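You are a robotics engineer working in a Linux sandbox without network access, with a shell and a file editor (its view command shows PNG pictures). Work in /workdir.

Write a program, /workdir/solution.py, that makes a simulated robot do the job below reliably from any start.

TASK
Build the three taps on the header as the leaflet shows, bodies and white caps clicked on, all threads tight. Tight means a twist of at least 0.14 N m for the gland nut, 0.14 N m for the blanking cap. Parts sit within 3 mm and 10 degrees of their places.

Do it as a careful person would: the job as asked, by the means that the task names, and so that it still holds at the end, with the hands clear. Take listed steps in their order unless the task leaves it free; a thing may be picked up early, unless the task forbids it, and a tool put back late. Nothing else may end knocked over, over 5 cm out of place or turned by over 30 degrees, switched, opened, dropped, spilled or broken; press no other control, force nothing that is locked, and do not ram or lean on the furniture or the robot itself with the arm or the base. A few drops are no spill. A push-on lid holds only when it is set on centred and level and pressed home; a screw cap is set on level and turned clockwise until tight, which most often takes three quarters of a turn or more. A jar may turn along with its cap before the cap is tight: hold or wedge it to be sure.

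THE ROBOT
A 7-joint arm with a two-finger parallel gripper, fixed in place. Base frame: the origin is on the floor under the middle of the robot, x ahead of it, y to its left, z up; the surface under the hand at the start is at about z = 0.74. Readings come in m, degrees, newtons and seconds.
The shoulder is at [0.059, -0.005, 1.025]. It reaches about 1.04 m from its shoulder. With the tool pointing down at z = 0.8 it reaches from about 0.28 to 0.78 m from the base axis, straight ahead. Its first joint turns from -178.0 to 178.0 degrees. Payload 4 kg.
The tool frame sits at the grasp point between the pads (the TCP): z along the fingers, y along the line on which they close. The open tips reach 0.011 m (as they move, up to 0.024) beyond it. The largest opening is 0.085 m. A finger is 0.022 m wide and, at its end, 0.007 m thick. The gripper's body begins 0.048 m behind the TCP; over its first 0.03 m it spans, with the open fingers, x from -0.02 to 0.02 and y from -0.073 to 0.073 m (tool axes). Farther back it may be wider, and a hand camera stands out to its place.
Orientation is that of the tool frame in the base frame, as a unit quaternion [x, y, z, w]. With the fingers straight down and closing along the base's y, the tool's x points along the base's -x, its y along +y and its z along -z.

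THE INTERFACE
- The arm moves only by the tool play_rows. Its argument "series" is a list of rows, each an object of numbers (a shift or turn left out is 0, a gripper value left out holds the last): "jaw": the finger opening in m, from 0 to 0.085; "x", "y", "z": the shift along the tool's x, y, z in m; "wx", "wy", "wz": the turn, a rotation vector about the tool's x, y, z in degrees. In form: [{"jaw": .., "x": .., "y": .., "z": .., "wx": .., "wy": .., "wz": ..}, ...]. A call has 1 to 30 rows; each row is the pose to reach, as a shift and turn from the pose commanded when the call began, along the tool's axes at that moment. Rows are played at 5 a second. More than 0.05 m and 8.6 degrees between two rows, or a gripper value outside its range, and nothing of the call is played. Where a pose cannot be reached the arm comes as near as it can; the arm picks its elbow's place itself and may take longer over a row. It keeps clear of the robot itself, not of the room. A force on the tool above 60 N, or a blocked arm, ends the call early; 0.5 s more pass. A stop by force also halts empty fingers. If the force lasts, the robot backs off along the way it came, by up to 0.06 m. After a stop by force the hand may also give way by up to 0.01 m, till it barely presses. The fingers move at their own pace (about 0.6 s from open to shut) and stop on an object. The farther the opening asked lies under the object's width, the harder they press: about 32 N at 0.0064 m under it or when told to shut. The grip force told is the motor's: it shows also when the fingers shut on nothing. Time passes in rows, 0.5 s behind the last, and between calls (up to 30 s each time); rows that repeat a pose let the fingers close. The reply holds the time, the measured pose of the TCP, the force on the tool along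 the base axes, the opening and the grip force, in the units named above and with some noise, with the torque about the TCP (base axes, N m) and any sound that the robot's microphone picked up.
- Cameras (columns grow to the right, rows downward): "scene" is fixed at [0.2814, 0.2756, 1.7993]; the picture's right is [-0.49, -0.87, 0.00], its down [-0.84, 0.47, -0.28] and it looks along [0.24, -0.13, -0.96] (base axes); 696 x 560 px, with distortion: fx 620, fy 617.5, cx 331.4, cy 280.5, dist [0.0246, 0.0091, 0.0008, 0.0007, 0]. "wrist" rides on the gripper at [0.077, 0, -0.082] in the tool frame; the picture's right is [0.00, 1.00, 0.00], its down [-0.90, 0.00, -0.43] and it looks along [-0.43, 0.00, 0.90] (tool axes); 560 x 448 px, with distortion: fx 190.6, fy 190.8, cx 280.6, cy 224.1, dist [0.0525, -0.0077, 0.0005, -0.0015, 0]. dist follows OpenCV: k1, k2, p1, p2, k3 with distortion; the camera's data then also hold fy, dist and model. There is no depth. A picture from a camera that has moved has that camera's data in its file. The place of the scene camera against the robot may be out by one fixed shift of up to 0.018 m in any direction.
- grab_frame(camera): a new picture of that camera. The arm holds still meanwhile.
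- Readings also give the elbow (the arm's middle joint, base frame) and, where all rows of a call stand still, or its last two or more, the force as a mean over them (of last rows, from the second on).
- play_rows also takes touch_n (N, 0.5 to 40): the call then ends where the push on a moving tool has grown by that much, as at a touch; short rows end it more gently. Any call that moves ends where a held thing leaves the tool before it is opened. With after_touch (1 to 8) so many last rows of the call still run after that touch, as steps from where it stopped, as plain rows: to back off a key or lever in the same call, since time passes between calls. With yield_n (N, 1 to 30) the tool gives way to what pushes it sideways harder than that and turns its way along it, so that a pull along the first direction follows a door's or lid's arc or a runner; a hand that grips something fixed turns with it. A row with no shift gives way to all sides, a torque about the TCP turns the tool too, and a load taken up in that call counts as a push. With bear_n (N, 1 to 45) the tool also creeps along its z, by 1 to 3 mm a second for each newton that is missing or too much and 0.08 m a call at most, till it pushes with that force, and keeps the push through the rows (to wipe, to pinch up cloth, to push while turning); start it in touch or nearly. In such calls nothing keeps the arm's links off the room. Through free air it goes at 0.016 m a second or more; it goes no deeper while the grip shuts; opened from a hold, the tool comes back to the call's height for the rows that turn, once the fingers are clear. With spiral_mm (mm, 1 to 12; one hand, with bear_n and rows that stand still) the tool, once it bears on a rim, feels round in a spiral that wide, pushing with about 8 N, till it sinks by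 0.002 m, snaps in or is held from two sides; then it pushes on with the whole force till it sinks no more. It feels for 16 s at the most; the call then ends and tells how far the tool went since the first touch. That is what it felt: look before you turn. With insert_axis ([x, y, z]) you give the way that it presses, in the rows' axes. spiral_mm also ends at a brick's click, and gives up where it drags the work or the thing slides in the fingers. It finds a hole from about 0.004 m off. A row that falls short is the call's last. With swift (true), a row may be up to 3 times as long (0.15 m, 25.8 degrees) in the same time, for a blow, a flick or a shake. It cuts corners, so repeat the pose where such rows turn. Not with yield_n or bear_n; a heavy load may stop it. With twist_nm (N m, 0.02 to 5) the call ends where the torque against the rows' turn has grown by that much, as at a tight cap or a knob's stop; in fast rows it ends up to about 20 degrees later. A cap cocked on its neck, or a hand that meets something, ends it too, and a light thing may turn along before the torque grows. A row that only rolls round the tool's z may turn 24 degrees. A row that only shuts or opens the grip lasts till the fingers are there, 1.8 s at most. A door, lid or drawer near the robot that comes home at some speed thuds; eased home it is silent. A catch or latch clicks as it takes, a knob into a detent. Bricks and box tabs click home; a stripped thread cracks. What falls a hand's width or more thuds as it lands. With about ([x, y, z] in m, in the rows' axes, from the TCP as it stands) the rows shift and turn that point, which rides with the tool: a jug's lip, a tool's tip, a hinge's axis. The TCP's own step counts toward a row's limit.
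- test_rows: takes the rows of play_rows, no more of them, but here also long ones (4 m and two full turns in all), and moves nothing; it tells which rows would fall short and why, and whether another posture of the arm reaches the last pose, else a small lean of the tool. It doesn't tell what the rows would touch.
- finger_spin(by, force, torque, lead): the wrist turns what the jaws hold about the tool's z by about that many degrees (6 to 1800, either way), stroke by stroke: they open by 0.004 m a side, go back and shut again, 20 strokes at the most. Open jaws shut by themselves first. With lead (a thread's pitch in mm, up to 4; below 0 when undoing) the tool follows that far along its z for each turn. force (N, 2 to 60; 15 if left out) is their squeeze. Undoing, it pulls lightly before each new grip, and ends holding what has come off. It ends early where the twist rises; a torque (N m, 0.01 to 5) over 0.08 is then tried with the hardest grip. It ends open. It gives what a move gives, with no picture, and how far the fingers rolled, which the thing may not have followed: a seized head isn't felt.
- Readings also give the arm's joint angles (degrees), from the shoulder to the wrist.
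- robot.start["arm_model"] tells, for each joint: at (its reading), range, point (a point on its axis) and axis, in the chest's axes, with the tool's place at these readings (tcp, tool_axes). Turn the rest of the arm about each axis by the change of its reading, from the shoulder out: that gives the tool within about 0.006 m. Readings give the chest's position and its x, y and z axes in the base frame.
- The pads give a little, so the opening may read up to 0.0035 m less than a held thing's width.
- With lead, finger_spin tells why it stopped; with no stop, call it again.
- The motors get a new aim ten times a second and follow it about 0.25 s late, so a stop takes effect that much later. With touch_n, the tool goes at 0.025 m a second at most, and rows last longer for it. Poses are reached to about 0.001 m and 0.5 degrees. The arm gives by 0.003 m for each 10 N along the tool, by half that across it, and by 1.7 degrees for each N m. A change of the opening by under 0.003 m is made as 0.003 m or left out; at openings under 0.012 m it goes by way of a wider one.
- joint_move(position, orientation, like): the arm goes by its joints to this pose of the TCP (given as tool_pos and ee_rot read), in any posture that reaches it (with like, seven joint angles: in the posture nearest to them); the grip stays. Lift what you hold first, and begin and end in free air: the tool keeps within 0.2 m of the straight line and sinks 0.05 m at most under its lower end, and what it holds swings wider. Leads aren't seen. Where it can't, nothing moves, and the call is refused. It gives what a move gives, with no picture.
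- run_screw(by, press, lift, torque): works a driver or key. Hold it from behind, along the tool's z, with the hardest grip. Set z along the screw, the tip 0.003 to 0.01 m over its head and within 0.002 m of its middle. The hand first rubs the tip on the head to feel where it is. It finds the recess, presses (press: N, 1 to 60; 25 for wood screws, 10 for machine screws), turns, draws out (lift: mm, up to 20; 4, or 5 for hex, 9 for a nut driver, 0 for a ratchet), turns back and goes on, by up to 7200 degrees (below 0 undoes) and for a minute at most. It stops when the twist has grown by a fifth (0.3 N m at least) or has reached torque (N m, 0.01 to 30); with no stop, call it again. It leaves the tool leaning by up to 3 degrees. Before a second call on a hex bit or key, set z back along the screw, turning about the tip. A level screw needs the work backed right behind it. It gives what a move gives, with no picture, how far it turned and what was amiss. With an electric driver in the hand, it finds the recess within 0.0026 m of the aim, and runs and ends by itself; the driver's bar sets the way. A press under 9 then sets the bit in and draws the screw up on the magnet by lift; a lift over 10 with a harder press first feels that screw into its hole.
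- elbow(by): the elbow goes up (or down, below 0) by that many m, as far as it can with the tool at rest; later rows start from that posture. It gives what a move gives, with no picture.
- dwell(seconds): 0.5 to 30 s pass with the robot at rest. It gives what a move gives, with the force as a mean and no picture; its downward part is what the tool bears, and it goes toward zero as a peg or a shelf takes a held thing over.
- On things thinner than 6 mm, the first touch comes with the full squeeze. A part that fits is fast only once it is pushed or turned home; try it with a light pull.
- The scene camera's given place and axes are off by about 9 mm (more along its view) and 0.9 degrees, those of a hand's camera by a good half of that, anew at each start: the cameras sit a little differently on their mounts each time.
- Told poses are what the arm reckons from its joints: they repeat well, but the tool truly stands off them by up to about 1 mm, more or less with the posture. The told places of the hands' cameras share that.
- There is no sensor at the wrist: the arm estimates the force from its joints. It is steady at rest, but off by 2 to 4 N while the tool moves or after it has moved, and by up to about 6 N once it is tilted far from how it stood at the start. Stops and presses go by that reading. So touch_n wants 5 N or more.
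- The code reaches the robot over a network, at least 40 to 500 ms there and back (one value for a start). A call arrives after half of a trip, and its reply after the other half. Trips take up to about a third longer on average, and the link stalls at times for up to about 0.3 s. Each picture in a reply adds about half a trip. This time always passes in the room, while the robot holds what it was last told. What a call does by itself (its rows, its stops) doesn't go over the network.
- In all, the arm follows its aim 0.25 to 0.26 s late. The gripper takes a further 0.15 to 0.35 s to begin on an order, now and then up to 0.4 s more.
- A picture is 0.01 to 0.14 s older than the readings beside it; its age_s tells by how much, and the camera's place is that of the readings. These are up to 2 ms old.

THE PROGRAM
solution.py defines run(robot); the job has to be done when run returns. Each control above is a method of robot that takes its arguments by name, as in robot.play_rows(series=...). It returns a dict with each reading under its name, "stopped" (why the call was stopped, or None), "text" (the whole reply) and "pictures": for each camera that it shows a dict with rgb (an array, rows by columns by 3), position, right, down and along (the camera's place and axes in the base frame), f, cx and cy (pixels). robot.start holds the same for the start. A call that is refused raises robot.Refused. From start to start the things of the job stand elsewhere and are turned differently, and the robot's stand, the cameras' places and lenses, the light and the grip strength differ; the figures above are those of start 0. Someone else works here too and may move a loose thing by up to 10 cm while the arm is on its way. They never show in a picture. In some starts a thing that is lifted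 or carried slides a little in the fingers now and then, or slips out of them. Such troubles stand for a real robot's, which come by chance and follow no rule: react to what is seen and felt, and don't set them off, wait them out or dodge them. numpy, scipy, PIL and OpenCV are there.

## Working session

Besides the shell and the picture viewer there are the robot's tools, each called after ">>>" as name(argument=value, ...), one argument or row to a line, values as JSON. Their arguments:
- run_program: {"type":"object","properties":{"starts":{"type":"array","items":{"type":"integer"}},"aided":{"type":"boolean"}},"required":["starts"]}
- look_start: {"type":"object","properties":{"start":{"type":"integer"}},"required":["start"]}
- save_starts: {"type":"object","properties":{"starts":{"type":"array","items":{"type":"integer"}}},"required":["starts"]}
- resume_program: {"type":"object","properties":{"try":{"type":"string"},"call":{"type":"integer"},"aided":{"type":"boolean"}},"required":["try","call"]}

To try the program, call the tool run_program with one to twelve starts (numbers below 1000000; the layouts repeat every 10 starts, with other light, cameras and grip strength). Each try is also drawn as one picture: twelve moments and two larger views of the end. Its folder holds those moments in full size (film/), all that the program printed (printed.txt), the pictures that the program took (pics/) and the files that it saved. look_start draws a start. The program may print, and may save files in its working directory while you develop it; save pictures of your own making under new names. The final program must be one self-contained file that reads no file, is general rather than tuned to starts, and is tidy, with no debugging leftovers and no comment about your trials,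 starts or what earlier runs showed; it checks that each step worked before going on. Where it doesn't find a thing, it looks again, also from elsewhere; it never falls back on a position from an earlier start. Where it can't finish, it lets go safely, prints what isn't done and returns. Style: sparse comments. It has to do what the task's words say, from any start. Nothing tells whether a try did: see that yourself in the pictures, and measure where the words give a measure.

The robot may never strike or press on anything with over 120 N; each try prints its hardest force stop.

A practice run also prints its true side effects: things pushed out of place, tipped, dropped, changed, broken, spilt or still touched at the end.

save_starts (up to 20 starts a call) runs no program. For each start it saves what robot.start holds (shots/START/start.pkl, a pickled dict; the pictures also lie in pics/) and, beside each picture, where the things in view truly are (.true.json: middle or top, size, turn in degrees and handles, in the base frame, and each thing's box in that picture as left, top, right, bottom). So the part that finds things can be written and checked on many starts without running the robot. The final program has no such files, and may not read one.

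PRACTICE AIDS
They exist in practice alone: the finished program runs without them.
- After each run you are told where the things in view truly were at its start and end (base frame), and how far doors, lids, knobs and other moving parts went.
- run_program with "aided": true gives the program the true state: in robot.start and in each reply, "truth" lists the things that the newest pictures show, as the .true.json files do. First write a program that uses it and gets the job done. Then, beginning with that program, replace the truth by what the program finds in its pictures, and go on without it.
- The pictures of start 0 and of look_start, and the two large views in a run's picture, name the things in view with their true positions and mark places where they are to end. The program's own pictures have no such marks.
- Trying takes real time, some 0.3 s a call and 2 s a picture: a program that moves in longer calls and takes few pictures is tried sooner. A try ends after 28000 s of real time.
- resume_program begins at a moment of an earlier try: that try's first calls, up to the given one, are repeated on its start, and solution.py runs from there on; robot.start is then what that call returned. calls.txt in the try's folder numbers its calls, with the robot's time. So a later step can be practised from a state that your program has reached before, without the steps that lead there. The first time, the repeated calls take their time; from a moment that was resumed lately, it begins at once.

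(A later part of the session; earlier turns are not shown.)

View /tmp/seal047.png

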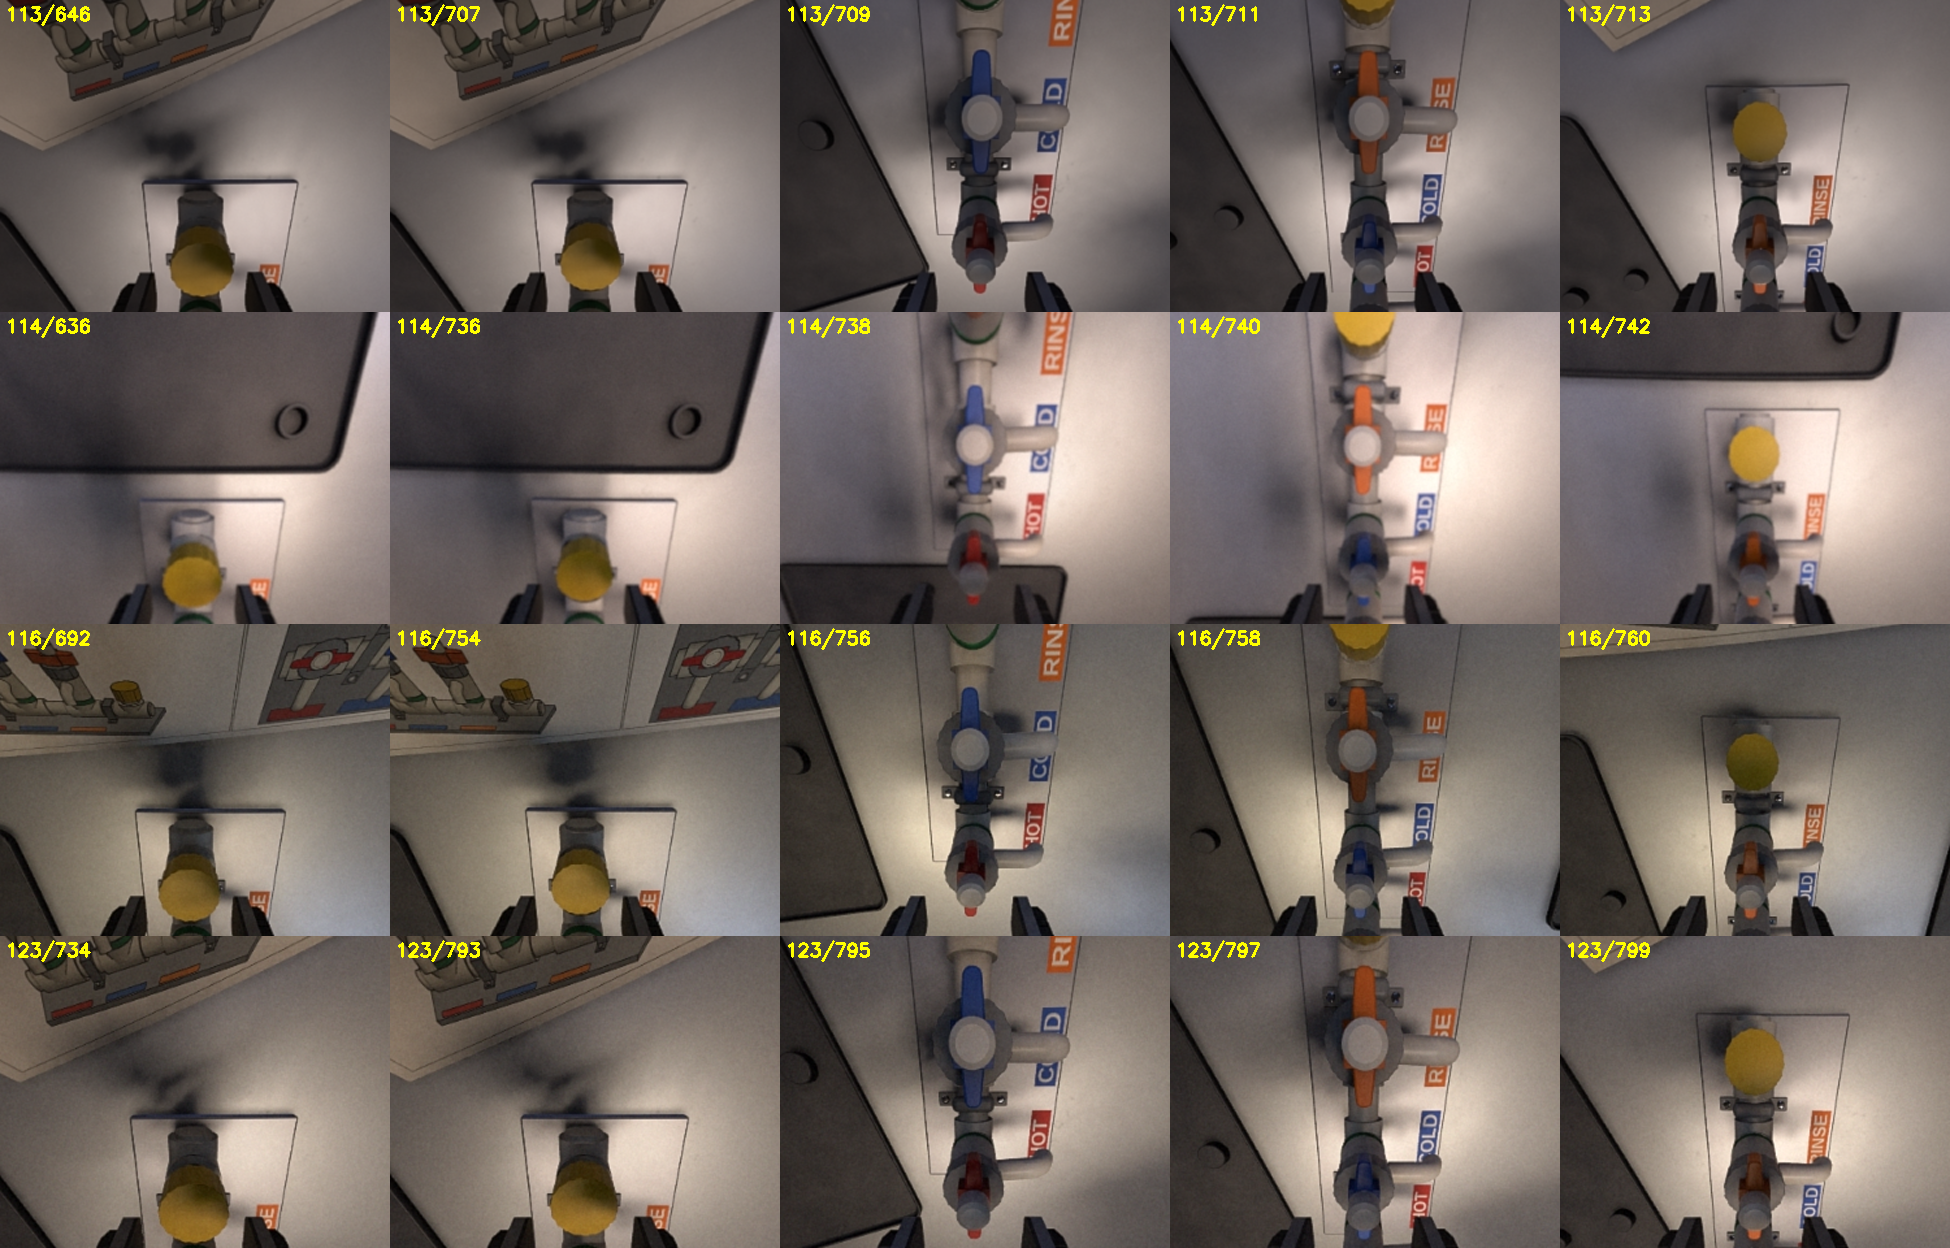

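View /tmp/ends047.png

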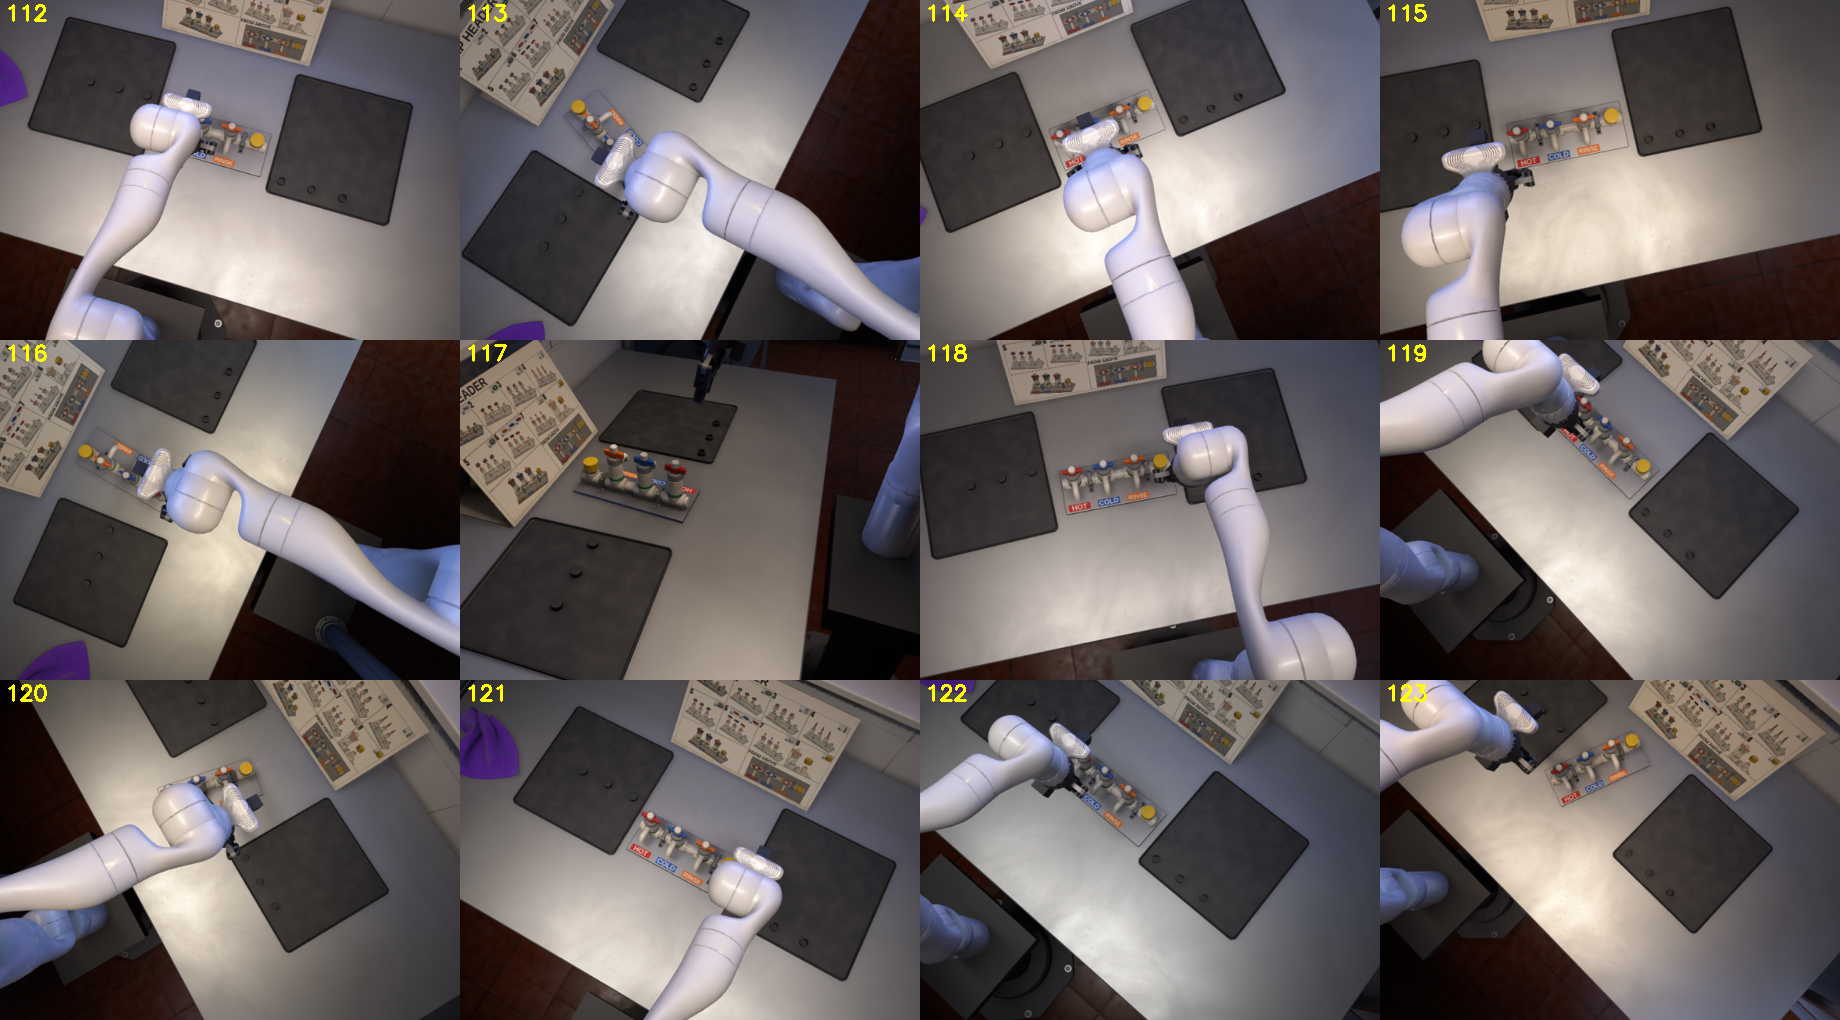

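```bash
cd /workdir && ls runs/047_start123/pics | grep png | sed 's/_wrist.png//;s/_scene.png/s/' | sort -n | tr '\n' ' '; echo; sed -n 130,290p runs/047_start123/calls.txt | awk '{printf "%s:%s:%s ", $1,$2,substr($4,1,4)}'; ls runs/047_start123/film
```

```text
000 000s 005 008 010 012 015 017 020 022 025 027 030 032 035 037 039 042 045 050 057 066 068 073 080 088 091 095 103 121 123 126 128 133 140 147 152 155 159 166 172 178 180 184 191 198 204 206 209 211 213 215 217 219 221 224 226 228 230 232 234 236 238 240 243 245 247 250 252 265 267 269 274 276 278 281 283 287 293 300 302 304 308 315 321 323 325 329 336 342 344 346 348 353 359 365 395 397 401 408 414 463 465 467 471 477 484 532 534 536 538 542 549 555 557 559 563 569 575 578 582 588 594 596 598 600 602 606 612 619 624 626 628 634 636 638 640 642 644 646 648 651 653 655 657 659 661 663 667 673 679 685 687 689 694 700 706 711 713 715 717 721 727 734 793 795 797 799 
130:235.2:play 131:236.3:play 132:237.5:play 133:237.7:grab 134:239.3:play 135:240.9:play 136:242.4:play 137:244.4:play 138:248.5:play 139:248.6:grab 140:250.1:play 141:253.3:play 142:254.6:play 143:256.7:play 144:257.9:play 145:258.1:grab 146:260.2:play 147:264.5:play 148:265.9:play 149:267.2:play 150:267.4:grab 151:270.0:play 152:270.1:grab 153:273.7:play 154:274.6:play 155:275.8:play 156:276.0:grab 157:277.6:play 158:279.2:play 159:281.2:play 160:283.2:play 161:287.5:play 162:287.6:grab 163:289.1:play 164:292.6:play 165:293.9:play 166:295.9:play 167:298.4:play 168:298.5:grab 169:300.4:play 170:302.4:play 171:305.1:play 172:306.1:join 173:308.0:play 174:308.2:grab 175:310.1:play 176:310.3:grab 177:312.1:play 178:312.3:grab 179:315.6:play 180:315.7:grab 181:317.9:play 182:318.1:grab 183:320.2:play 184:320.4:grab 185:322.6:play 186:322.7:grab 187:324.9:play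 188:325.1:grab 189:327.2:play 190:327.4:grab 191:346.8:play 192:347.0:grab 193:349.1:play 194:349.3:grab 195:351.4:play 196:351.6:grab 197:353.7:play 198:353.9:grab 199:356.0:play 200:356.2:grab 201:358.3:play 202:358.5:grab 203:360.4:play 204:360.5:grab 205:362.7:play 206:362.9:grab 207:365.0:play 208:365.1:grab 209:367.8:play 210:367.9:grab 211:370.2:play 212:370.3:grab 213:372.4:play 214:372.6:grab 215:406.1:play 216:406.3:grab 217:408.4:play 218:408.5:grab 219:411.1:play 220:412.5:play 221:413.8:play 222:415.2:play 223:416.9:play 224:418.4:play 225:420.4:play 226:425.8:play 227:427.0:play 228:430.5:join 229:432.5:play 230:432.6:grab 231:434.6:play 232:434.7:grab 233:436.6:play 234:436.7:grab 235:438.8:play 236:443.8:play 237:445.2:play 238:446.5:play 239:446.7:grab 240:449.2:play 241:449.4:grab 242:451.3:play 243:451.5:grab 244:455.3:play 245:455.5:grab 246:458.0:play 247:458.2:grab 248:460.0:play 249:460.8:play 250:462.1:play 251:462.2:grab 252:464.2:play 253:466.6:play 254:468.1:play 255:470.1:play 256:475.2:play 257:475.4:grab 258:476.8:play 259:481.2:play 260:482.7:play 261:484.8:play 262:486.2:play 263:486.4:grab 264:490.3:play 265:490.4:grab 266:493.0:play 267:493.1:grab 268:495.1:play 269:496.1:play 270:497.4:play 271:497.5:grab 272:499.2:play 273:501.7:play 274:503.2:play 275:505.2:play 276:510.7:play 277:510.9:grab 278:512.5:play 279:516.9:play 280:518.3:play 281:520.3:play 282:521.8:play 283:521.9:grab 284:525.1:play 285:525.2:grab 286:527.6:play 287:527.8:grab 288:529.7:play 289:530.8:play 290:532.0:play 00_0s.png
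01_43s.png
02_99s.png
03_166s.png
04_233s.png
05_347s.png
06_511s.png
07_707s.png
08_923s.png
09_1139s.png
10_1346s.png
11_1510s.png
```

```bash
cd /workdir && cat src/b_arm.py; grep -n "def \|^class " src/c_job.py
```

```text
from a_vision import *  # DEV


# ---------------------------------------------------------------- moving

MOUNT = frame((77, 0, -82), pitch=-25.475) @ frame(yaw=90)


class Arm:
    UPPER, FORE = 421, 314
    FOLDED, REACH = 275, 728  # shoulder to wrist
    WRIST = 310  # wrist to TCP
    BEND, ROLL = 112, 140  # usable turn of the last two joints, either way

    def __init__(self, robot):
        self.robot = robot
        self.catch = None  # what a catch was last heard to do
        self.read(robot.dwell(seconds=0.5))
        self.aim, self.unsure = self.pose, False
        self.shoulder = 1000 * np.add(self.reply['chest position'], (0.06, 0, 0))
        self.mount = MOUNT.copy()

    def read(self, reply):
        self.reply = reply
        self.pose = frame(1000 * np.array(reply['tool_pos']))
        self.pose[:3, :3] = Rotation.from_quat(reply['ee_rot']).as_matrix()
        self.opening = 1000 * reply['opening']
        heard = ' '.join(line for line in reply['text'].splitlines() if line.startswith('heard'))
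        if 'snap' in heard or 'pop' in heard:
            self.catch = max('snap', 'pop', key=heard.rfind)

    def play(self, poses, jaws=(), **limits):
        """Goes through the poses, setting the jaws at (index, opening); True if a limit ended the move."""
        for first in range(0, len(poses), 30):
            rows, turn = [], np.zeros(3)
            for index, pose in enumerate(poses[first:first + 30], first):
                step = inv(self.aim) @ pose
                short = Rotation.from_matrix(step[:3, :3]).as_rotvec(degrees=True)
                turn = short if norm(short - turn) < 180 else short - 360 * unit(short)
                values = np.r_[step[:3, 3] / 1000, turn, [opening / 1000 for at, opening in jaws if at == index]]
                rows.append(dict(zip(('x', 'y', 'z', 'wx', 'wy', 'wz', 'jaw'), values.round(6).tolist())))
            try:
                self.read(self.robot.play_rows(series=rows, **limits))
            except self.robot.Refused as refusal:
                raise Trouble(refusal) from None
            self.aim = pose
            why = self.reply['stopped']
            if not why and (norm((self.pose - pose)[:3, 3]) > 20 or norm((self.pose - pose)[:3, :3]) > 0.15):
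                why = 'the arm fell short of its aim'
            if why:
                self.aim, self.unsure = self.pose, True
                if limits and 'asked' in why:
                    return True
                raise Trouble(why)
        return False

    def unwind(self, pose):
        """Goes to the pose by the joints, in a plain posture with the elbow up."""
        with suppress(self.robot.Refused):
            self.read(self.robot.joint_move(position=(pose[:3, 3] / 1000).tolist(), like=[0, 15, 0, 90, 0, 65, 0],
                                            orientation=Rotation.from_matrix(pose[:3, :3]).as_quat().tolist()))
            self.aim, self.unsure = self.pose, True

    def azimuth(self, at):
        return bearing(at[:2] - self.shoulder[:2])

    def roll(self, pose):
        return wrap(bearing(pose[:, 0]) - self.azimuth(pose[:, 3]))

    def wrist(self, pose):
        return pose[:3, 3] - self.WRIST * pose[:3, 2] - self.shoulder

    def pointing(self, pose):
        """The way the fingers point, in the axes of the forearm when the elbow is up."""
        wrist = self.wrist(pose)
        cosine = (wrist @ wrist + self.FORE ** 2 - self.UPPER ** 2) / (2 * self.FORE * norm(wrist))
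        dip = np.degrees(np.arccos(cosine.clip(-1, 1)) - np.arcsin(unit(wrist)[2]))
        return pose[:3, 2] @ frame(yaw=bearing(wrist), pitch=dip)[:3, :3]

    def within_reach(self, pose):
        """The pose, leant outwards or inwards as far as it must be."""
        axis = unit(np.cross(pose[:3, 2], pose[:3, 3] - self.shoulder))
        pose = pose.copy()
        for _ in range(120):
            stretch = norm(self.wrist(pose))
            if self.FOLDED - 10 <= stretch <= self.REACH:
                return pose
            pose[:3, :3] = nudge(np.r_[0, 0, 0, np.sign(stretch - self.REACH) * axis / 2])[:3, :3] @ pose[:3, :3]
        raise Trouble('out of reach')

    def path(self, corners, pace):
        """Steps along straight legs, turning the way that keeps the last joint off its ends."""
        states = []
        for pose in [self.aim, *corners]:
            angles = Rotation.from_matrix(pose[:3, :3] * (1, -1, -1)).as_euler('ZYX', degrees=True)
            roll = self.roll(pose)
            if not states:
                roll += 360 * round((self.reply['joint angles'][6] - roll) / 360)
            states.append(np.r_[pose[:3, 3], roll + self.azimuth(pose[:, 3]), -angles[1], angles[2]])
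        poses = []
        for a, b in zip(states, states[1:]):
            n = int(max(norm((b - a)[:3]) / pace, norm((b - a)[3:]) / 7.5)) + 1
            while True:
                leg = [self.within_reach(hand(s[:3], *s[3:])) for s in np.linspace(a, b, n + 1)]
                turns = Rotation.from_matrix(np.array(leg)[:, :3, :3])
                if np.degrees((turns[:-1].inv() * turns[1:]).magnitude().max()) < 8:
                    break
                n += 1
            poses += leg[1:]
        return poses

    def move(self, *corners, pace=40, jaw=None):
        """Moves through free air and comes to rest, where the readings correct the reckoned aim."""
        for _ in range(3):
            poses = self.path(corners, pace)
            self.play(poses + poses[-1:] * 2, [] if jaw is None else [(0, jaw)])
            miss = inv(self.aim) @ self.pose
            miss = np.r_[miss[:3, 3], Rotation.from_matrix(miss[:3, :3]).as_rotvec(degrees=True)]
            there = norm(miss) < 2
            self.aim = self.aim @ nudge(miss * (1 if self.unsure or not there else 0.35))
            self.unsure, corners = False, corners[-1:]
            if there:
                return
        raise Trouble('the arm fell short of its aim')

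    def feel(self, pose, force=6, pace=4):
        """Moves until the tool meets something; True if it did."""
        return self.play(self.path([pose], pace), touch_n=force)

    def descend(self, pose, allowance=2, pace=4):
        """Feels its way down; True if it came within the allowance. A lone touch may be the force reading's noise."""
        before = np.inf
        while True:
            if not self.feel(pose, pace=pace) or self.pose[2, 3] < pose[2, 3] + allowance:
                return True
            if self.pose[2, 3] > before - 1.5:
                return False
            before = self.pose[2, 3]

    def lift(self, by, pace=8):
        self.move(raised(self.aim, by), pace=pace)

    def jaw(self, opening):
        self.play([self.aim] * 2, [(0, opening)])

    def look(self):
        picture = self.robot.grab_frame(camera='wrist')['pictures']['wrist']
        return View(picture, self.pose, self.opening, self.mount)

    def effort(self, pose):
        """How awkward a pose is; infinite if the arm cannot take it."""
        stretch, roll, (along, _, up) = norm(self.wrist(pose)), abs(self.roll(pose)), self.pointing(pose)
        if not self.FOLDED < stretch < self.REACH or roll > self.ROLL or along < np.cos(np.radians(self.BEND)):
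            return np.inf
        return max(0, stretch - 700) / 30 + max(0, roll - 110) / 30 + 15 * max(0, up + 0.3)


def crowding(tool, opening, obstacles, room=5):
    """Grows as obstacle points come nearer than `room` to the fingers, the hand or its camera."""
    y, z = opening / 2, tip(opening)
    boxes = np.array([[(-11, 0, z - 38), (11, y + 7.5, z)], [(-8, 0, z - 40), (8, y + 14, z - 8)],
                      [(-20, 0, z - 65), (20, y + 32, z - 39)], [(-20, 0, -80), (20, 70, -45)],
                      [(-45, 0, -280), (45, 70, -70)], [(0, 0, -110), (97, 25, -62)]])
    points = moved(inv(tool), obstacles)
    points[:, 1] = abs(points[:, 1])
    gap = np.maximum(boxes[:, :1] - points, points - boxes[:, 1:]).max(2).min(0)
    return np.sqrt((np.clip(1 - gap / room, 0, 1.1) ** 4).sum())


def cheapest(options, extra):
    """From (cost, option) pairs, the pair whose cost is least once extra(option) is added."""
    best = np.inf, None
    for cost, option in sorted(options, key=lambda pair: pair[0]):
        if cost >= best[0]:
            break
        best = min(best, (cost + extra(option), option), key=lambda pair: pair[0])
    if best[1] is None:
        raise Trouble('out of reach')
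    return best
2:def note(*a, **k): pass  # DEV
8:class Step:
18:    def place(self):
21:    def __str__(self):
38:class Part:
44:    def at(self):
47:    def near(self, at, within):
51:    def upright(self):
55:    def points(self):
60:class Grip:
68:    def by_wall(self):
72:    def wide(self):
76:def grips(kind):
90:def tipping_grips(kind, stance):
97:    def fingertips(heading, lean):
100:    def bite(tips, rest):
123:def clutter(view, at, half, but=None):
144:def least_likeness(kind):
148:class Job:
149:    def __init__(self, robot):
162:    def structure(self):
167:    def obstacles(self, near, but=None):
173:    def travel(self, goal, jaw=None):
191:    def stand_back(self):
200:    def look_down(self, at, clear=95, aside=0, unlike=()):
220:    def sweep(self, x=595):
227:    def seek_header(self, views):
236:    def survey(self):
258:    def measure_header(self):
272:    def header_stands(self, view, step):
278:    def floors(self, at):
282:    def wanted(self):
285:    def take_stock(self, views):
292:    def list_parts(self, views):
299:    def credible(self, views, kind, found, but=None):
312:    def trust(self, part):
315:    def sight(self, kind):
336:    def placing(self, step, grip, obstacles):
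345:    def heading(self, step):
351:    def over(self, step, tips, opening):
356:    def neighbours(self, step):
361:    def plan_grip(self, part, view, step=None):
374:        def extra(grip):
385:    def pick(self, step):
409:    def grasp(self, part, grip):
432:    def holding(self):
435:    def held_as_taken(self, view):
441:    def look_at_bench(self):
446:    def set_down(self, view=None):
474:    def release(self, wipe=False):
490:    def let_go(self):
497:    def stand_up(self, part):
526:    def recover(self, kind, views, known):
538:    def offer(self, step, wary):
572:    def inspect(self, step):
580:        def score(pose):
597:    def press(self, step, opening, start, force):
606:    def close_on(self, tool, width):
615:    def unhook(self, step, offset):
632:    def straighten(self, step, gap, turn):
641:    def reseat(self, step, gap):
656:    def screw(self, step, gap):
665:        def sunk(turn):
693:    def try_twist(self):
702:    def secure(self, step, capped=False):
731:    def complete(self, step):
761:    def work(self):
782:    def withdraw(self):
794:def run(robot):
```

```bash
cd /workdir && python3 - <<'E'
import glob, cv2, numpy as np, os
ims=[]
for n in (184,191,198,204,206,209,221,245,247,250,252,265,267,269,274,276,278,281,283,287):
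    im=cv2.imread(f'/workdir/runs/047_start123/pics/{n:03d}_wrist.png')
    im=cv2.resize(im,None,fx=0.68,fy=0.68,interpolation=cv2.INTER_AREA)
    cv2.putText(im,str(n),(5,20),0,0.7,(0,255,255),2)
    ims.append(im)
cv2.imwrite('/tmp/s123.png',np.vstack([np.hstack(ims[i:i+5]) for i in range(0,20,5)]))
E
sed -n 85,200p src/c_job.py; sed -n 336,600p src/c_job.py
```

```text
                tool = tool @ frame((0, 12.8 * (kind is SEAL), 10 - tip(width)))
                cost = abs(lean) / 12 + 0.5 * (lean != 0) + abs(shift) / 3 + 2.5 * by_wings
                yield cost, Grip(kind, inv(tool), width)


def tipping_grips(kind, stance):
    """The ways to hold a fallen part near its foot, so as to set it down tipped over its edge, or only elsewhere."""
    width = np.ptp(moved(stance, np.vstack([low for low, _ in kind.solid.blocks]))[:, 1])
    axis = moved(stance, np.outer(range(14), (0, 0, 1)))
    depth = max(moved(stance, kind.middle)[2] - 8, 1)
    shifts = np.arange(-30, 40)

    def fingertips(heading, lean):
        return hand((0, 0, depth + 11 * np.sin(np.radians(abs(lean)))), heading, lean)

    def bite(tips, rest):
        x, _, z = moved(inv(tips), axis).T
        clear = moved(rest @ inv(stance) @ tips, oblong(11, 0, 0))[:, 2].min() > 0.9
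        return clear * ((abs(x) < 11) & (z < 0)).sum()

    for tipping, lean, way in product((90 if kind is SPINDLE else 75, 0), range(-35, 56, 5), (1, -1)):
        after = lean - way * tipping
        if -35 <= after <= 55:
            rest, tips = kind.grounded(frame(pitch=tipping) @ stance), fingertips(90 - 90 * way, lean)
            bites = np.array([bite(frame((shift, 0, 0)) @ tips, rest) for shift in shifts])
            tool = frame((shifts[bites == bites.max()].mean(), 0, 0)) @ tips @ frame((0, 0, -tip(width)))
            cost = ((lean - 10) ** 2 + (after - 10) ** 2) / 1000 + 7 * (tipping == 0)
            for turn in range(0, 360, kind.period or 30) if stance[2, 2] < -0.99 else (0,):
                yield cost, Grip(kind, inv(tool) @ stance @ frame(yaw=turn), width, rest @ frame(yaw=turn))
            if stance[2, 2] < -0.5 and kind.period and not tipping:  # from another side, as when it lies far off
                for turn, span in [(-30, width), (30, width)] if kind is BODY else [(90, 50)]:
                    yield cost + 1, Grip(kind, inv(tool) @ stance @ frame(yaw=turn), span, stance)
    if abs(stance[2, 2]) < 0.5:  # by its ends, as when it has rolled against a rim
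        for heading, lean, shift in product((-90, 90), (0, 15, 30, 45), range(-8, 9, 4)):
            tool = frame((0, shift, 0)) @ fingertips(heading, lean) @ frame((0, 0, -tip(kind.height)))
            yield 7 + lean / 15 + abs(shift) / 4 * (1 + lean / 5), Grip(kind, inv(tool) @ stance, kind.height, stance)


def clutter(view, at, half, but=None):
    """Points on the sharp edges round a place: tray rims, pegs and other low things."""
    points = plane(at - half, at + half, TABLE + 13, 1)
    uv = view.pixels(points)
    free = view.clear().copy()
    for block in but.kind.solid.blocks + but.kind.solid.pipes if but else []:
        corners = view.pixels(moved(but.pose, np.vstack(block)))
        cv2.fillConvexPoly(free, cv2.convexHull(np.int32(corners.round())), 0)
    free = cv2.erode(view.sample(free, uv), np.ones((7, 7))) > 0.99
    shade = cv2.GaussianBlur(np.log(view.sample(view.rgb, uv).mean(2) + 2 + 7 * view.grain), (0, 0), 1)
    fine = shade - cv2.GaussianBlur(shade, (0, 0), 1.5)
    sharp = np.minimum(*(cv2.dilate(sign * fine, np.ones((3, 3))) for sign in (1, -1))) * free
    labels = cv2.connectedComponents(np.uint8(sharp > 0.015))[1]
    large = np.bincount(labels.ravel(), sharp.ravel()) > 0.5
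    edges = np.uint8(large[labels] & (labels > 0))
    rims = cv2.HoughLinesP(edges, 1, np.pi / 360, 40, minLineLength=60, maxLineGap=40) if but else None
    for ends in [] if rims is None else rims.reshape(-1, 2, 2):  # a rim runs on behind the part
        cv2.line(edges, *ends, 1)
    return points[edges > 0][::2]


def least_likeness(kind):
    return 0.18 if kind is SPINDLE else 0.3


class Job:
    def __init__(self, robot):
        self.arm = Arm(robot)
        self.header = None
        self.built = self.building = HEADER  # without and with the part that is being fitted
        self.done = []
        self.loose = []
        self.doubted = []
        self.missed = []
        self.grip = None
        self.tight = False

    # ------------------------------------------------------------ getting about

    def structure(self):
        """Points on the header and on all that may stand on it by now."""
        points = self.building.points[::4]
        return moved(self.header, np.vstack([MAIN_PIPE, points[points[:, 2] > -30]]))

    def obstacles(self, near, but=None):
        y, z = np.mgrid[-700:700:15, 0:250:15].reshape(2, -1)
        back = np.c_[BENCH[1, 0] - 50 + 0.6 * z, y, TABLE + z]
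        points = np.vstack([back, self.structure()] + [part.points for part in self.loose if part is not but])
        return points[norm(points[:, :2] - near[:2], axis=1) < 200 + 2 * (points[:, 2] - TABLE)]

    def travel(self, goal, jaw=None):
        """Up, across and down, with the fingers and what they hold over everything on the way."""
        arm, grip = self.arm, self.grip
        if abs(arm.reply['joint angles'][4]) > 110:  # the wrist has flipped over
            self.stand_back()
        top, hang = TABLE + 57, 25
        if self.header is not None:
            points = self.structure()
            way = np.linspace(arm.aim[:2, 3], goal[:2, 3], 30)
            berth = 120 if max(arm.aim[2, 2], goal[2, 2]) < -0.95 else 170
            top = points[norm(points[:, None, :2] - way, axis=2).min(1) < berth, 2].max(initial=top)
        if grip:
            hang = 8 + max(hang, *(pose[2, 3] - moved(pose @ grip.pose, grip.kind.solid.points)[:, 2].min()
                                   for pose in (arm.aim, goal)))
        height = top + hang + 14
        corners = [raised(pose, height - pose[2, 3]) for pose in (arm.aim, goal) if pose[2, 3] < height - 1]
        arm.move(*corners, goal, jaw=None if grip else jaw, pace=30 if grip else 40)

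    def stand_back(self):
        """Raises the hand well over the bench, with the arm in a plain posture."""
        arm, pose = self.arm, hand((480, 0, TABLE + 300), 0, 12)
        if arm.aim[2, 3] < TABLE + 240 or arm.aim[0, 3] > 600:
            with suppress(Trouble):
                arm.move(raised(arm.aim, max(TABLE + 220 - arm.aim[2, 3], 0)), pose)
        if arm.pose[2, 3] > TABLE + 215:
            arm.unwind(pose)

    def look_down(self, at, clear=95, aside=0, unlike=()):
    def placing(self, step, grip, obstacles):
        """The best turn of the part on its outlet for this grip, as (cost, the tool's pose when it is home)."""
        options = []
        for turn in range(0, 360, int(step.kind.period) or 15):
            tool = self.header @ step.place @ frame(yaw=turn) @ inv(grip.pose)
            effort = min(self.arm.effort(raised(tool, step.entry - step.seat + 6)), 2 * REGRIP)
            options.append((effort + abs(wrap(bearing(tool[:, 0]) - self.heading(step))) / 300, tool))
        return cheapest(options, lambda tool: 4 * crowding(tool, grip.wide, obstacles))

    def heading(self, step):
        """The way along the header that the camera best faces."""
        along = bearing(self.header[:, 0])
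        roll = wrap(along - self.arm.azimuth(moved(self.header, OUTLETS[step.outlet])))
        return along + 180 * (abs(roll) > 125)

    def over(self, step, tips, opening):
        """The hand upright over an outlet, its fingertips that far above the foot of the seated part."""
        at = moved(self.header, OUTLETS[step.outlet] + (0, 0, step.seat + tips + tip(opening)))
        return hand(at, self.heading(step))

    def neighbours(self, step):
        axis = moved(self.header, OUTLETS[step.outlet])
        points = self.obstacles(axis)
        return points[norm(points[:, :2] - axis[:2], axis=1) > 27]

    def plan_grip(self, part, view, step=None):
        """The best grip on a part, with an eye to fitting it if a step is given."""
        arm, kind = self.arm, part.kind
        obstacles = self.obstacles(part.at, part)
        edges = clutter(view, part.at, 60, part)
        neighbours = step and self.neighbours(step)
        stance = kind.stance(part.pose)
        options = []
        for cost, grip in grips(kind) if stance is kind.stances[0] else tipping_grips(kind, stance):
            tool = part.pose @ inv(grip.pose)
            cost += 3 * sum(norm((tool - bad)[:3, 3]) < 4 and tool[:3, 1] @ bad[:3, 1] > 0.95 for bad in self.missed)
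            options.append((cost + arm.effort(raised(tool, 25)) + abs(arm.roll(tool) - arm.roll(arm.aim)) / 400, grip))

        def extra(grip):
            tool = part.pose @ inv(grip.pose)
            tips = moved(tool, oblong(11, grip.wide / 2 + 7, tip(grip.width)))
            return (4 * crowding(tool, grip.wide, obstacles) + crowding(tool, grip.wide, edges, 4)
                    + max(self.floors(part.at).min() - tips[:, 2].min(), 0)
                    + (min(self.placing(step, grip, neighbours)[0], REGRIP) if step else 0))

        cost, grip = cheapest(options, extra)
        note('plan', cost=cost, grip=grip, part=part, obstacles=edges)
        return grip

    def pick(self, step):
        arm, kind = self.arm, step.kind
        part, above = self.sight(kind)
        views = [above]
        grip = self.plan_grip(part, above, step)
        tool = part.pose @ inv(grip.pose)
        low = tool @ frame((0, 0, (kind.height - kind.tips + 8) / tool[2, 2]))
        if norm((low @ arm.mount - above.camera)[:2, 3]) < 50 or kind in (SPINDLE, CAP):
            views.append(self.look_down(part.at, aside=65, unlike=(above.camera, low @ arm.mount)))
        self.travel(raised(low, max(TABLE + 85 - low[2, 3], 5)), jaw=grip.wide)
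        if not arm.descend(low, pace=5):
            raise Trouble('something is in the way of the hand')
        arm.move(low)
        views.append(arm.look())
        planned = part.pose
        part.pose = (locate(views, kind, part.at, self.floors) if kind is BODY
                     else settle(views, kind, planned, self.floors))[1]
        note('pick', part=part, score=likeness(views[-1:], kind, part.pose), views=views)
        if likeness(views[-1:], kind, part.pose) < 0.6 * least_likeness(kind) or planned[:, 0] @ part.pose[:, 0] < 0.98:
            raise Trouble(f'the {kind.name} is no longer there')
        arm.move(raised(part.pose @ inv(grip.pose), kind.height - kind.tips + 4))
        self.grasp(part, grip)
        self.doubted.pop()

    def grasp(self, part, grip):
        arm = self.arm
        tool = part.pose @ inv(grip.pose)
        by_stem = grip.width == SPINDLE.width
        self.missed.append(tool)
        if not arm.descend(tool, 2 if grip.rest is None else 4, pace=3):
            raise Trouble('something is in the way of the fingers')
        arm.jaw(max(grip.width - 7, 0))
        if by_stem and 1 < arm.opening - grip.width < 3:  # held across the corners of its square
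            tool = frame(part.at, -40 * np.sign(arm.roll(tool))) @ frame(-part.at) @ tool
            arm.jaw(grip.wide)
            arm.move(tool)
            arm.jaw(0)
        note('gripped', arm=arm)
        squashed = part.kind is SEAL and grip.width > 30 and arm.reply['grasp_force'] > 0.7  # gripped across
        if not (squashed or -2.8 < arm.opening - grip.width < (1 if by_stem else 1.5)):
            raise Trouble(f'the fingers missed the {part.kind.name}')
        grip.pose[:3, 3] += (inv(arm.pose) @ tool)[:3, 3] * (1, 0, 1)
        self.grip = grip
        self.loose.remove(part)
        self.missed.pop()
        arm.lift(20, pace=5)

    def holding(self):
        return self.grip is not None and self.arm.opening > self.grip.width - 3.5

    def held_as_taken(self, view):
        kind = self.grip.kind
        pose = fit([view], kind.solid, view.tool @ self.grip.pose, (0.5, 0.5, 0.5, 0.01, 0.01, 1), (1.5, 1.5))
        note('hold', score=mean_support([view], kind.solid, pose))
        return mean_support([view], kind.solid, pose) > {CAP: 0.1, NUT: 0.3}.get(kind, 0.2)

    def look_at_bench(self):
        """A picture of the part of the bench that is within easy reach."""
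        self.travel(hand((390, np.clip(self.arm.aim[1, 3], -300, 300), TABLE + 220), 0, 10))
        return self.arm.look()

    def set_down(self, view=None):
        """Puts the held part on a free patch of the bench."""
        arm, grip = self.arm, self.grip
        view = view or self.look_at_bench()
        near = np.array([480, view.tool[1, 3], TABLE])
        obstacles = self.obstacles(near)
        things = np.vstack([obstacles, clutter(view, near, 260)[::2]])
        spots = plane(near - (80, 160, 0), near + (100, 161, 0), TABLE, 20).reshape(-1, 3)
        seen = view.sample(view.clear(), view.pixels(spots[:, None] + ring(45, 0))).min(1) > 0
        room = norm(spots[:, None, :2] - things[:, :2], axis=2).min(1, initial=80) * seen
        # a fallen part also needs room for the next grip on it
        hands = [inv(grip.pose)] if grip.rest is None else [grip.rest @ inv(grip.pose), hand((0, 0, 25), 0, 50)]
        options = []
        for cost, spot in zip(norm(spots - near, axis=1) / 200 - room / 10, spots):
            for yaw in range(0, 360, 30):
                tools = frame(spot, yaw) @ hands
                effort = sum(arm.effort(raised(tool, 30)) for tool in tools) + abs(arm.roll(tools[0])) / 300
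                options.append((cost + effort, tools))
        tool = cheapest(options, lambda tools: sum(4 * crowding(one, grip.wide, obstacles, 15) for one in tools))[1][0]
        self.travel(raised(tool, 35))
        for _ in range(8):
            arm.descend(raised(tool, -15), 16, pace=3)
            note('set down', arm=arm, room=room.max())
            if self.release(wipe=grip.by_wall):
                self.loose.append(Part(grip.kind, tool @ grip.pose, 1))
                return self.loose[-1]
        raise Trouble('it stays on the finger')

    def release(self, wipe=False):
        """Opens the fingers and lifts them clear; False if a seal has stayed wedged on the one inside it."""
        arm, grip = self.arm, self.grip
        arm.jaw(grip.wide if grip else min(arm.opening + 10, 85))
        self.grip = None
        if wipe:
            arm.descend(raised(arm.aim, -10), pace=2)
            arm.play(arm.path([arm.aim @ frame((0, 8 * np.sign(grip.pose[1, 3]), 0))], 3))
        if grip and grip.rest is not None:
            arm.move(arm.aim @ frame((0, 0, -40)), pace=5)
        arm.lift(32)
        if grip and grip.by_wall:
            arm.jaw(0)
            self.grip = grip if arm.opening > 4 else None
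        return self.grip is None

    def let_go(self):
        if self.holding():
            self.arm.lift(20)
            self.set_down()
        else:
            self.release()

    def stand_up(self, part):
        """Looks closely at a part, and moves and tips it until it stands level; False if there is none."""
        kind = part.kind
        for handled in range(6):
            views = []
            for aside in (0, 110, 110, 110, 110):
                views.append(self.look_down(part.at, 110, aside, [view.camera for view in views]))
            found = search(views, kind, self.floors, (part.at - 60, part.at + 60), 5)
            found = [(score, pose) for score, pose in found
                     if score > 0.38 and not (handled and pose[:, 2] @ part.pose[:, 2] < -0.7)]
            found = self.credible(views, kind, found, but=part)
            note('examined', part=part, found=found)
            if not found:
                self.doubted.append(part.at)
                return False
            self.loose = [other for other in self.loose if other is not part and not other.near(found[0].at, 14)]
            part = found[0]
            self.loose.append(part)
            if part.pose[2, 2] > 0.99 and abs(self.floors(part.at) - part.pose[2, 3]).min() < 3:
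                part.pose = frame(part.at - kind.middle, bearing(part.pose[:, 0]))
                return True
            grip = self.plan_grip(part, views[0])
            tool = part.pose @ inv(grip.pose)
            bench = self.look_at_bench()
            self.travel(raised(tool, max(TABLE + 100 - tool[2, 3], 45)), jaw=grip.wide)
            self.grasp(part, grip)
            part = self.set_down(bench)
        raise Trouble(f'the {kind.name} does not stay upright')

    def recover(self, kind, views, known):
        """Makes sure of the parts of a kind that are not where they were known to stand, or are missing."""
        listed = [part for part in self.loose if part.kind is kind]
        suspects = [part for part in listed if not any(part.near(other.at, 6) for other in known)]
        missing = self.wanted()[kind] - len(listed) + len(suspects)
        if missing > 0:
            suspects += self.credible(views, kind, search(views, kind, self.floors, BENCH - [(0, 0), (50, 0)], 15))
        note('suspects', missing=missing, found=suspects)
        for part in sorted(suspects, key=self.trust, reverse=True)[:4]:
            if missing > 0:
                missing -= self.stand_up(part)

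    def offer(self, step, wary):
        """Brings the held part down on its outlet as far as it goes freely; if wary, only if its hold looks right."""
        arm = self.arm
        clear = step.entry - step.seat
        for attempt in range(2):
            cost, home = self.placing(step, self.grip, self.neighbours(step))
            if cost > REGRIP:
                raise Trouble('it has to be gripped another way')
            self.travel(raised(home, clear + 16))
            view = arm.look()
            if wary and not self.held_as_taken(view):
                raise Trouble('it has slid in the fingers')
            if attempt or self.header_stands(view, step):
                break
            self.measure_header()
        for shift in [(0, 0, 0), (0, 0.6, 0), *ring(0.7, 0, 4), *ring(1.5, 0, 6)]:
            if not self.holding():
                raise Trouble('it has slipped out')
            tool = frame(home[:3, :3] @ shift * (1, 1, 0)) @ home
            arm.move(raised(tool, clear + (4 if any(shift) else 12)), pace=8)
            arm.descend(raised(tool, step.rest - 5), 8, pace=2.5)
            short = arm.pose[2, 3] - home[2, 3] - step.rest
            note('touch', arm=arm, short=short, tool=tool)
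            if short < step.leeway or arm.catch == 'snap':
                if self.release():
                    return
                raise Trouble('it stays on the finger')
            if short + step.rest > clear + 2.5:
                break
            arm.lift(clear + 4 - short - step.rest)
        raise Trouble('it does not go on')

    # ------------------------------------------------------------ fastening

    def inspect(self, step):
        """The pose of the part on an outlet in the frame of its seat, or None if it is not there."""
        kind = step.kind
        tool = self.over(step, step.entry - step.seat + kind.height + 4, 45)
        self.travel(tool @ frame((-35 * (kind is BODY), 0, 0)), jaw=45)
        views = [view := self.arm.look()]
        home = self.header @ step.place

        def score(pose):
            return likeness(views, kind, pose, kind.solid)

        pose = max((raised(home, gap) for gap in np.arange(-1, step.entry - step.seat + 2, 0.5)), key=score)
        if kind.period > 90:
            pose = best_turn(views, kind.solid, pose, np.arange(0, kind.period, 2) - kind.period / 2)
        poses = [fit(views, kind.solid, pose, (0.1, 0.1, 2, 0.01, 0.01, 3 if kind.period > 90 else 0.01), (1.5, 1.5))]
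        if kind is SEAL:
            poses += [fit(views, kind.solid, home @ frame((0, 0, 18), yaw, 22), (1.5, 1.5, 2, 8, 8, 0.01))
                      for yaw in range(0, 360, 45)]
        pose = max(poses, key=score)
        note('inspect', job=self, step=step, pose=pose, score=score(pose), offset=inv(home) @ pose)
        there = score(pose) > (0.3 if kind.hue is None else 0.06)
        if kind is CAP:  # in the hand's shadow its edges are faint, but it hides the handle's colour
            there |= colour_match(view.sample(view.rgb, view.pixels(moved(home, ring(6, 0)))), None).mean() > 0.55
        return inv(home) @ pose if there else None

    def press(self, step, opening, start, force):
        """Pushes the part down with the fingertips."""
        arm = self.arm
        home = self.over(step, step.kind.height, opening)
```

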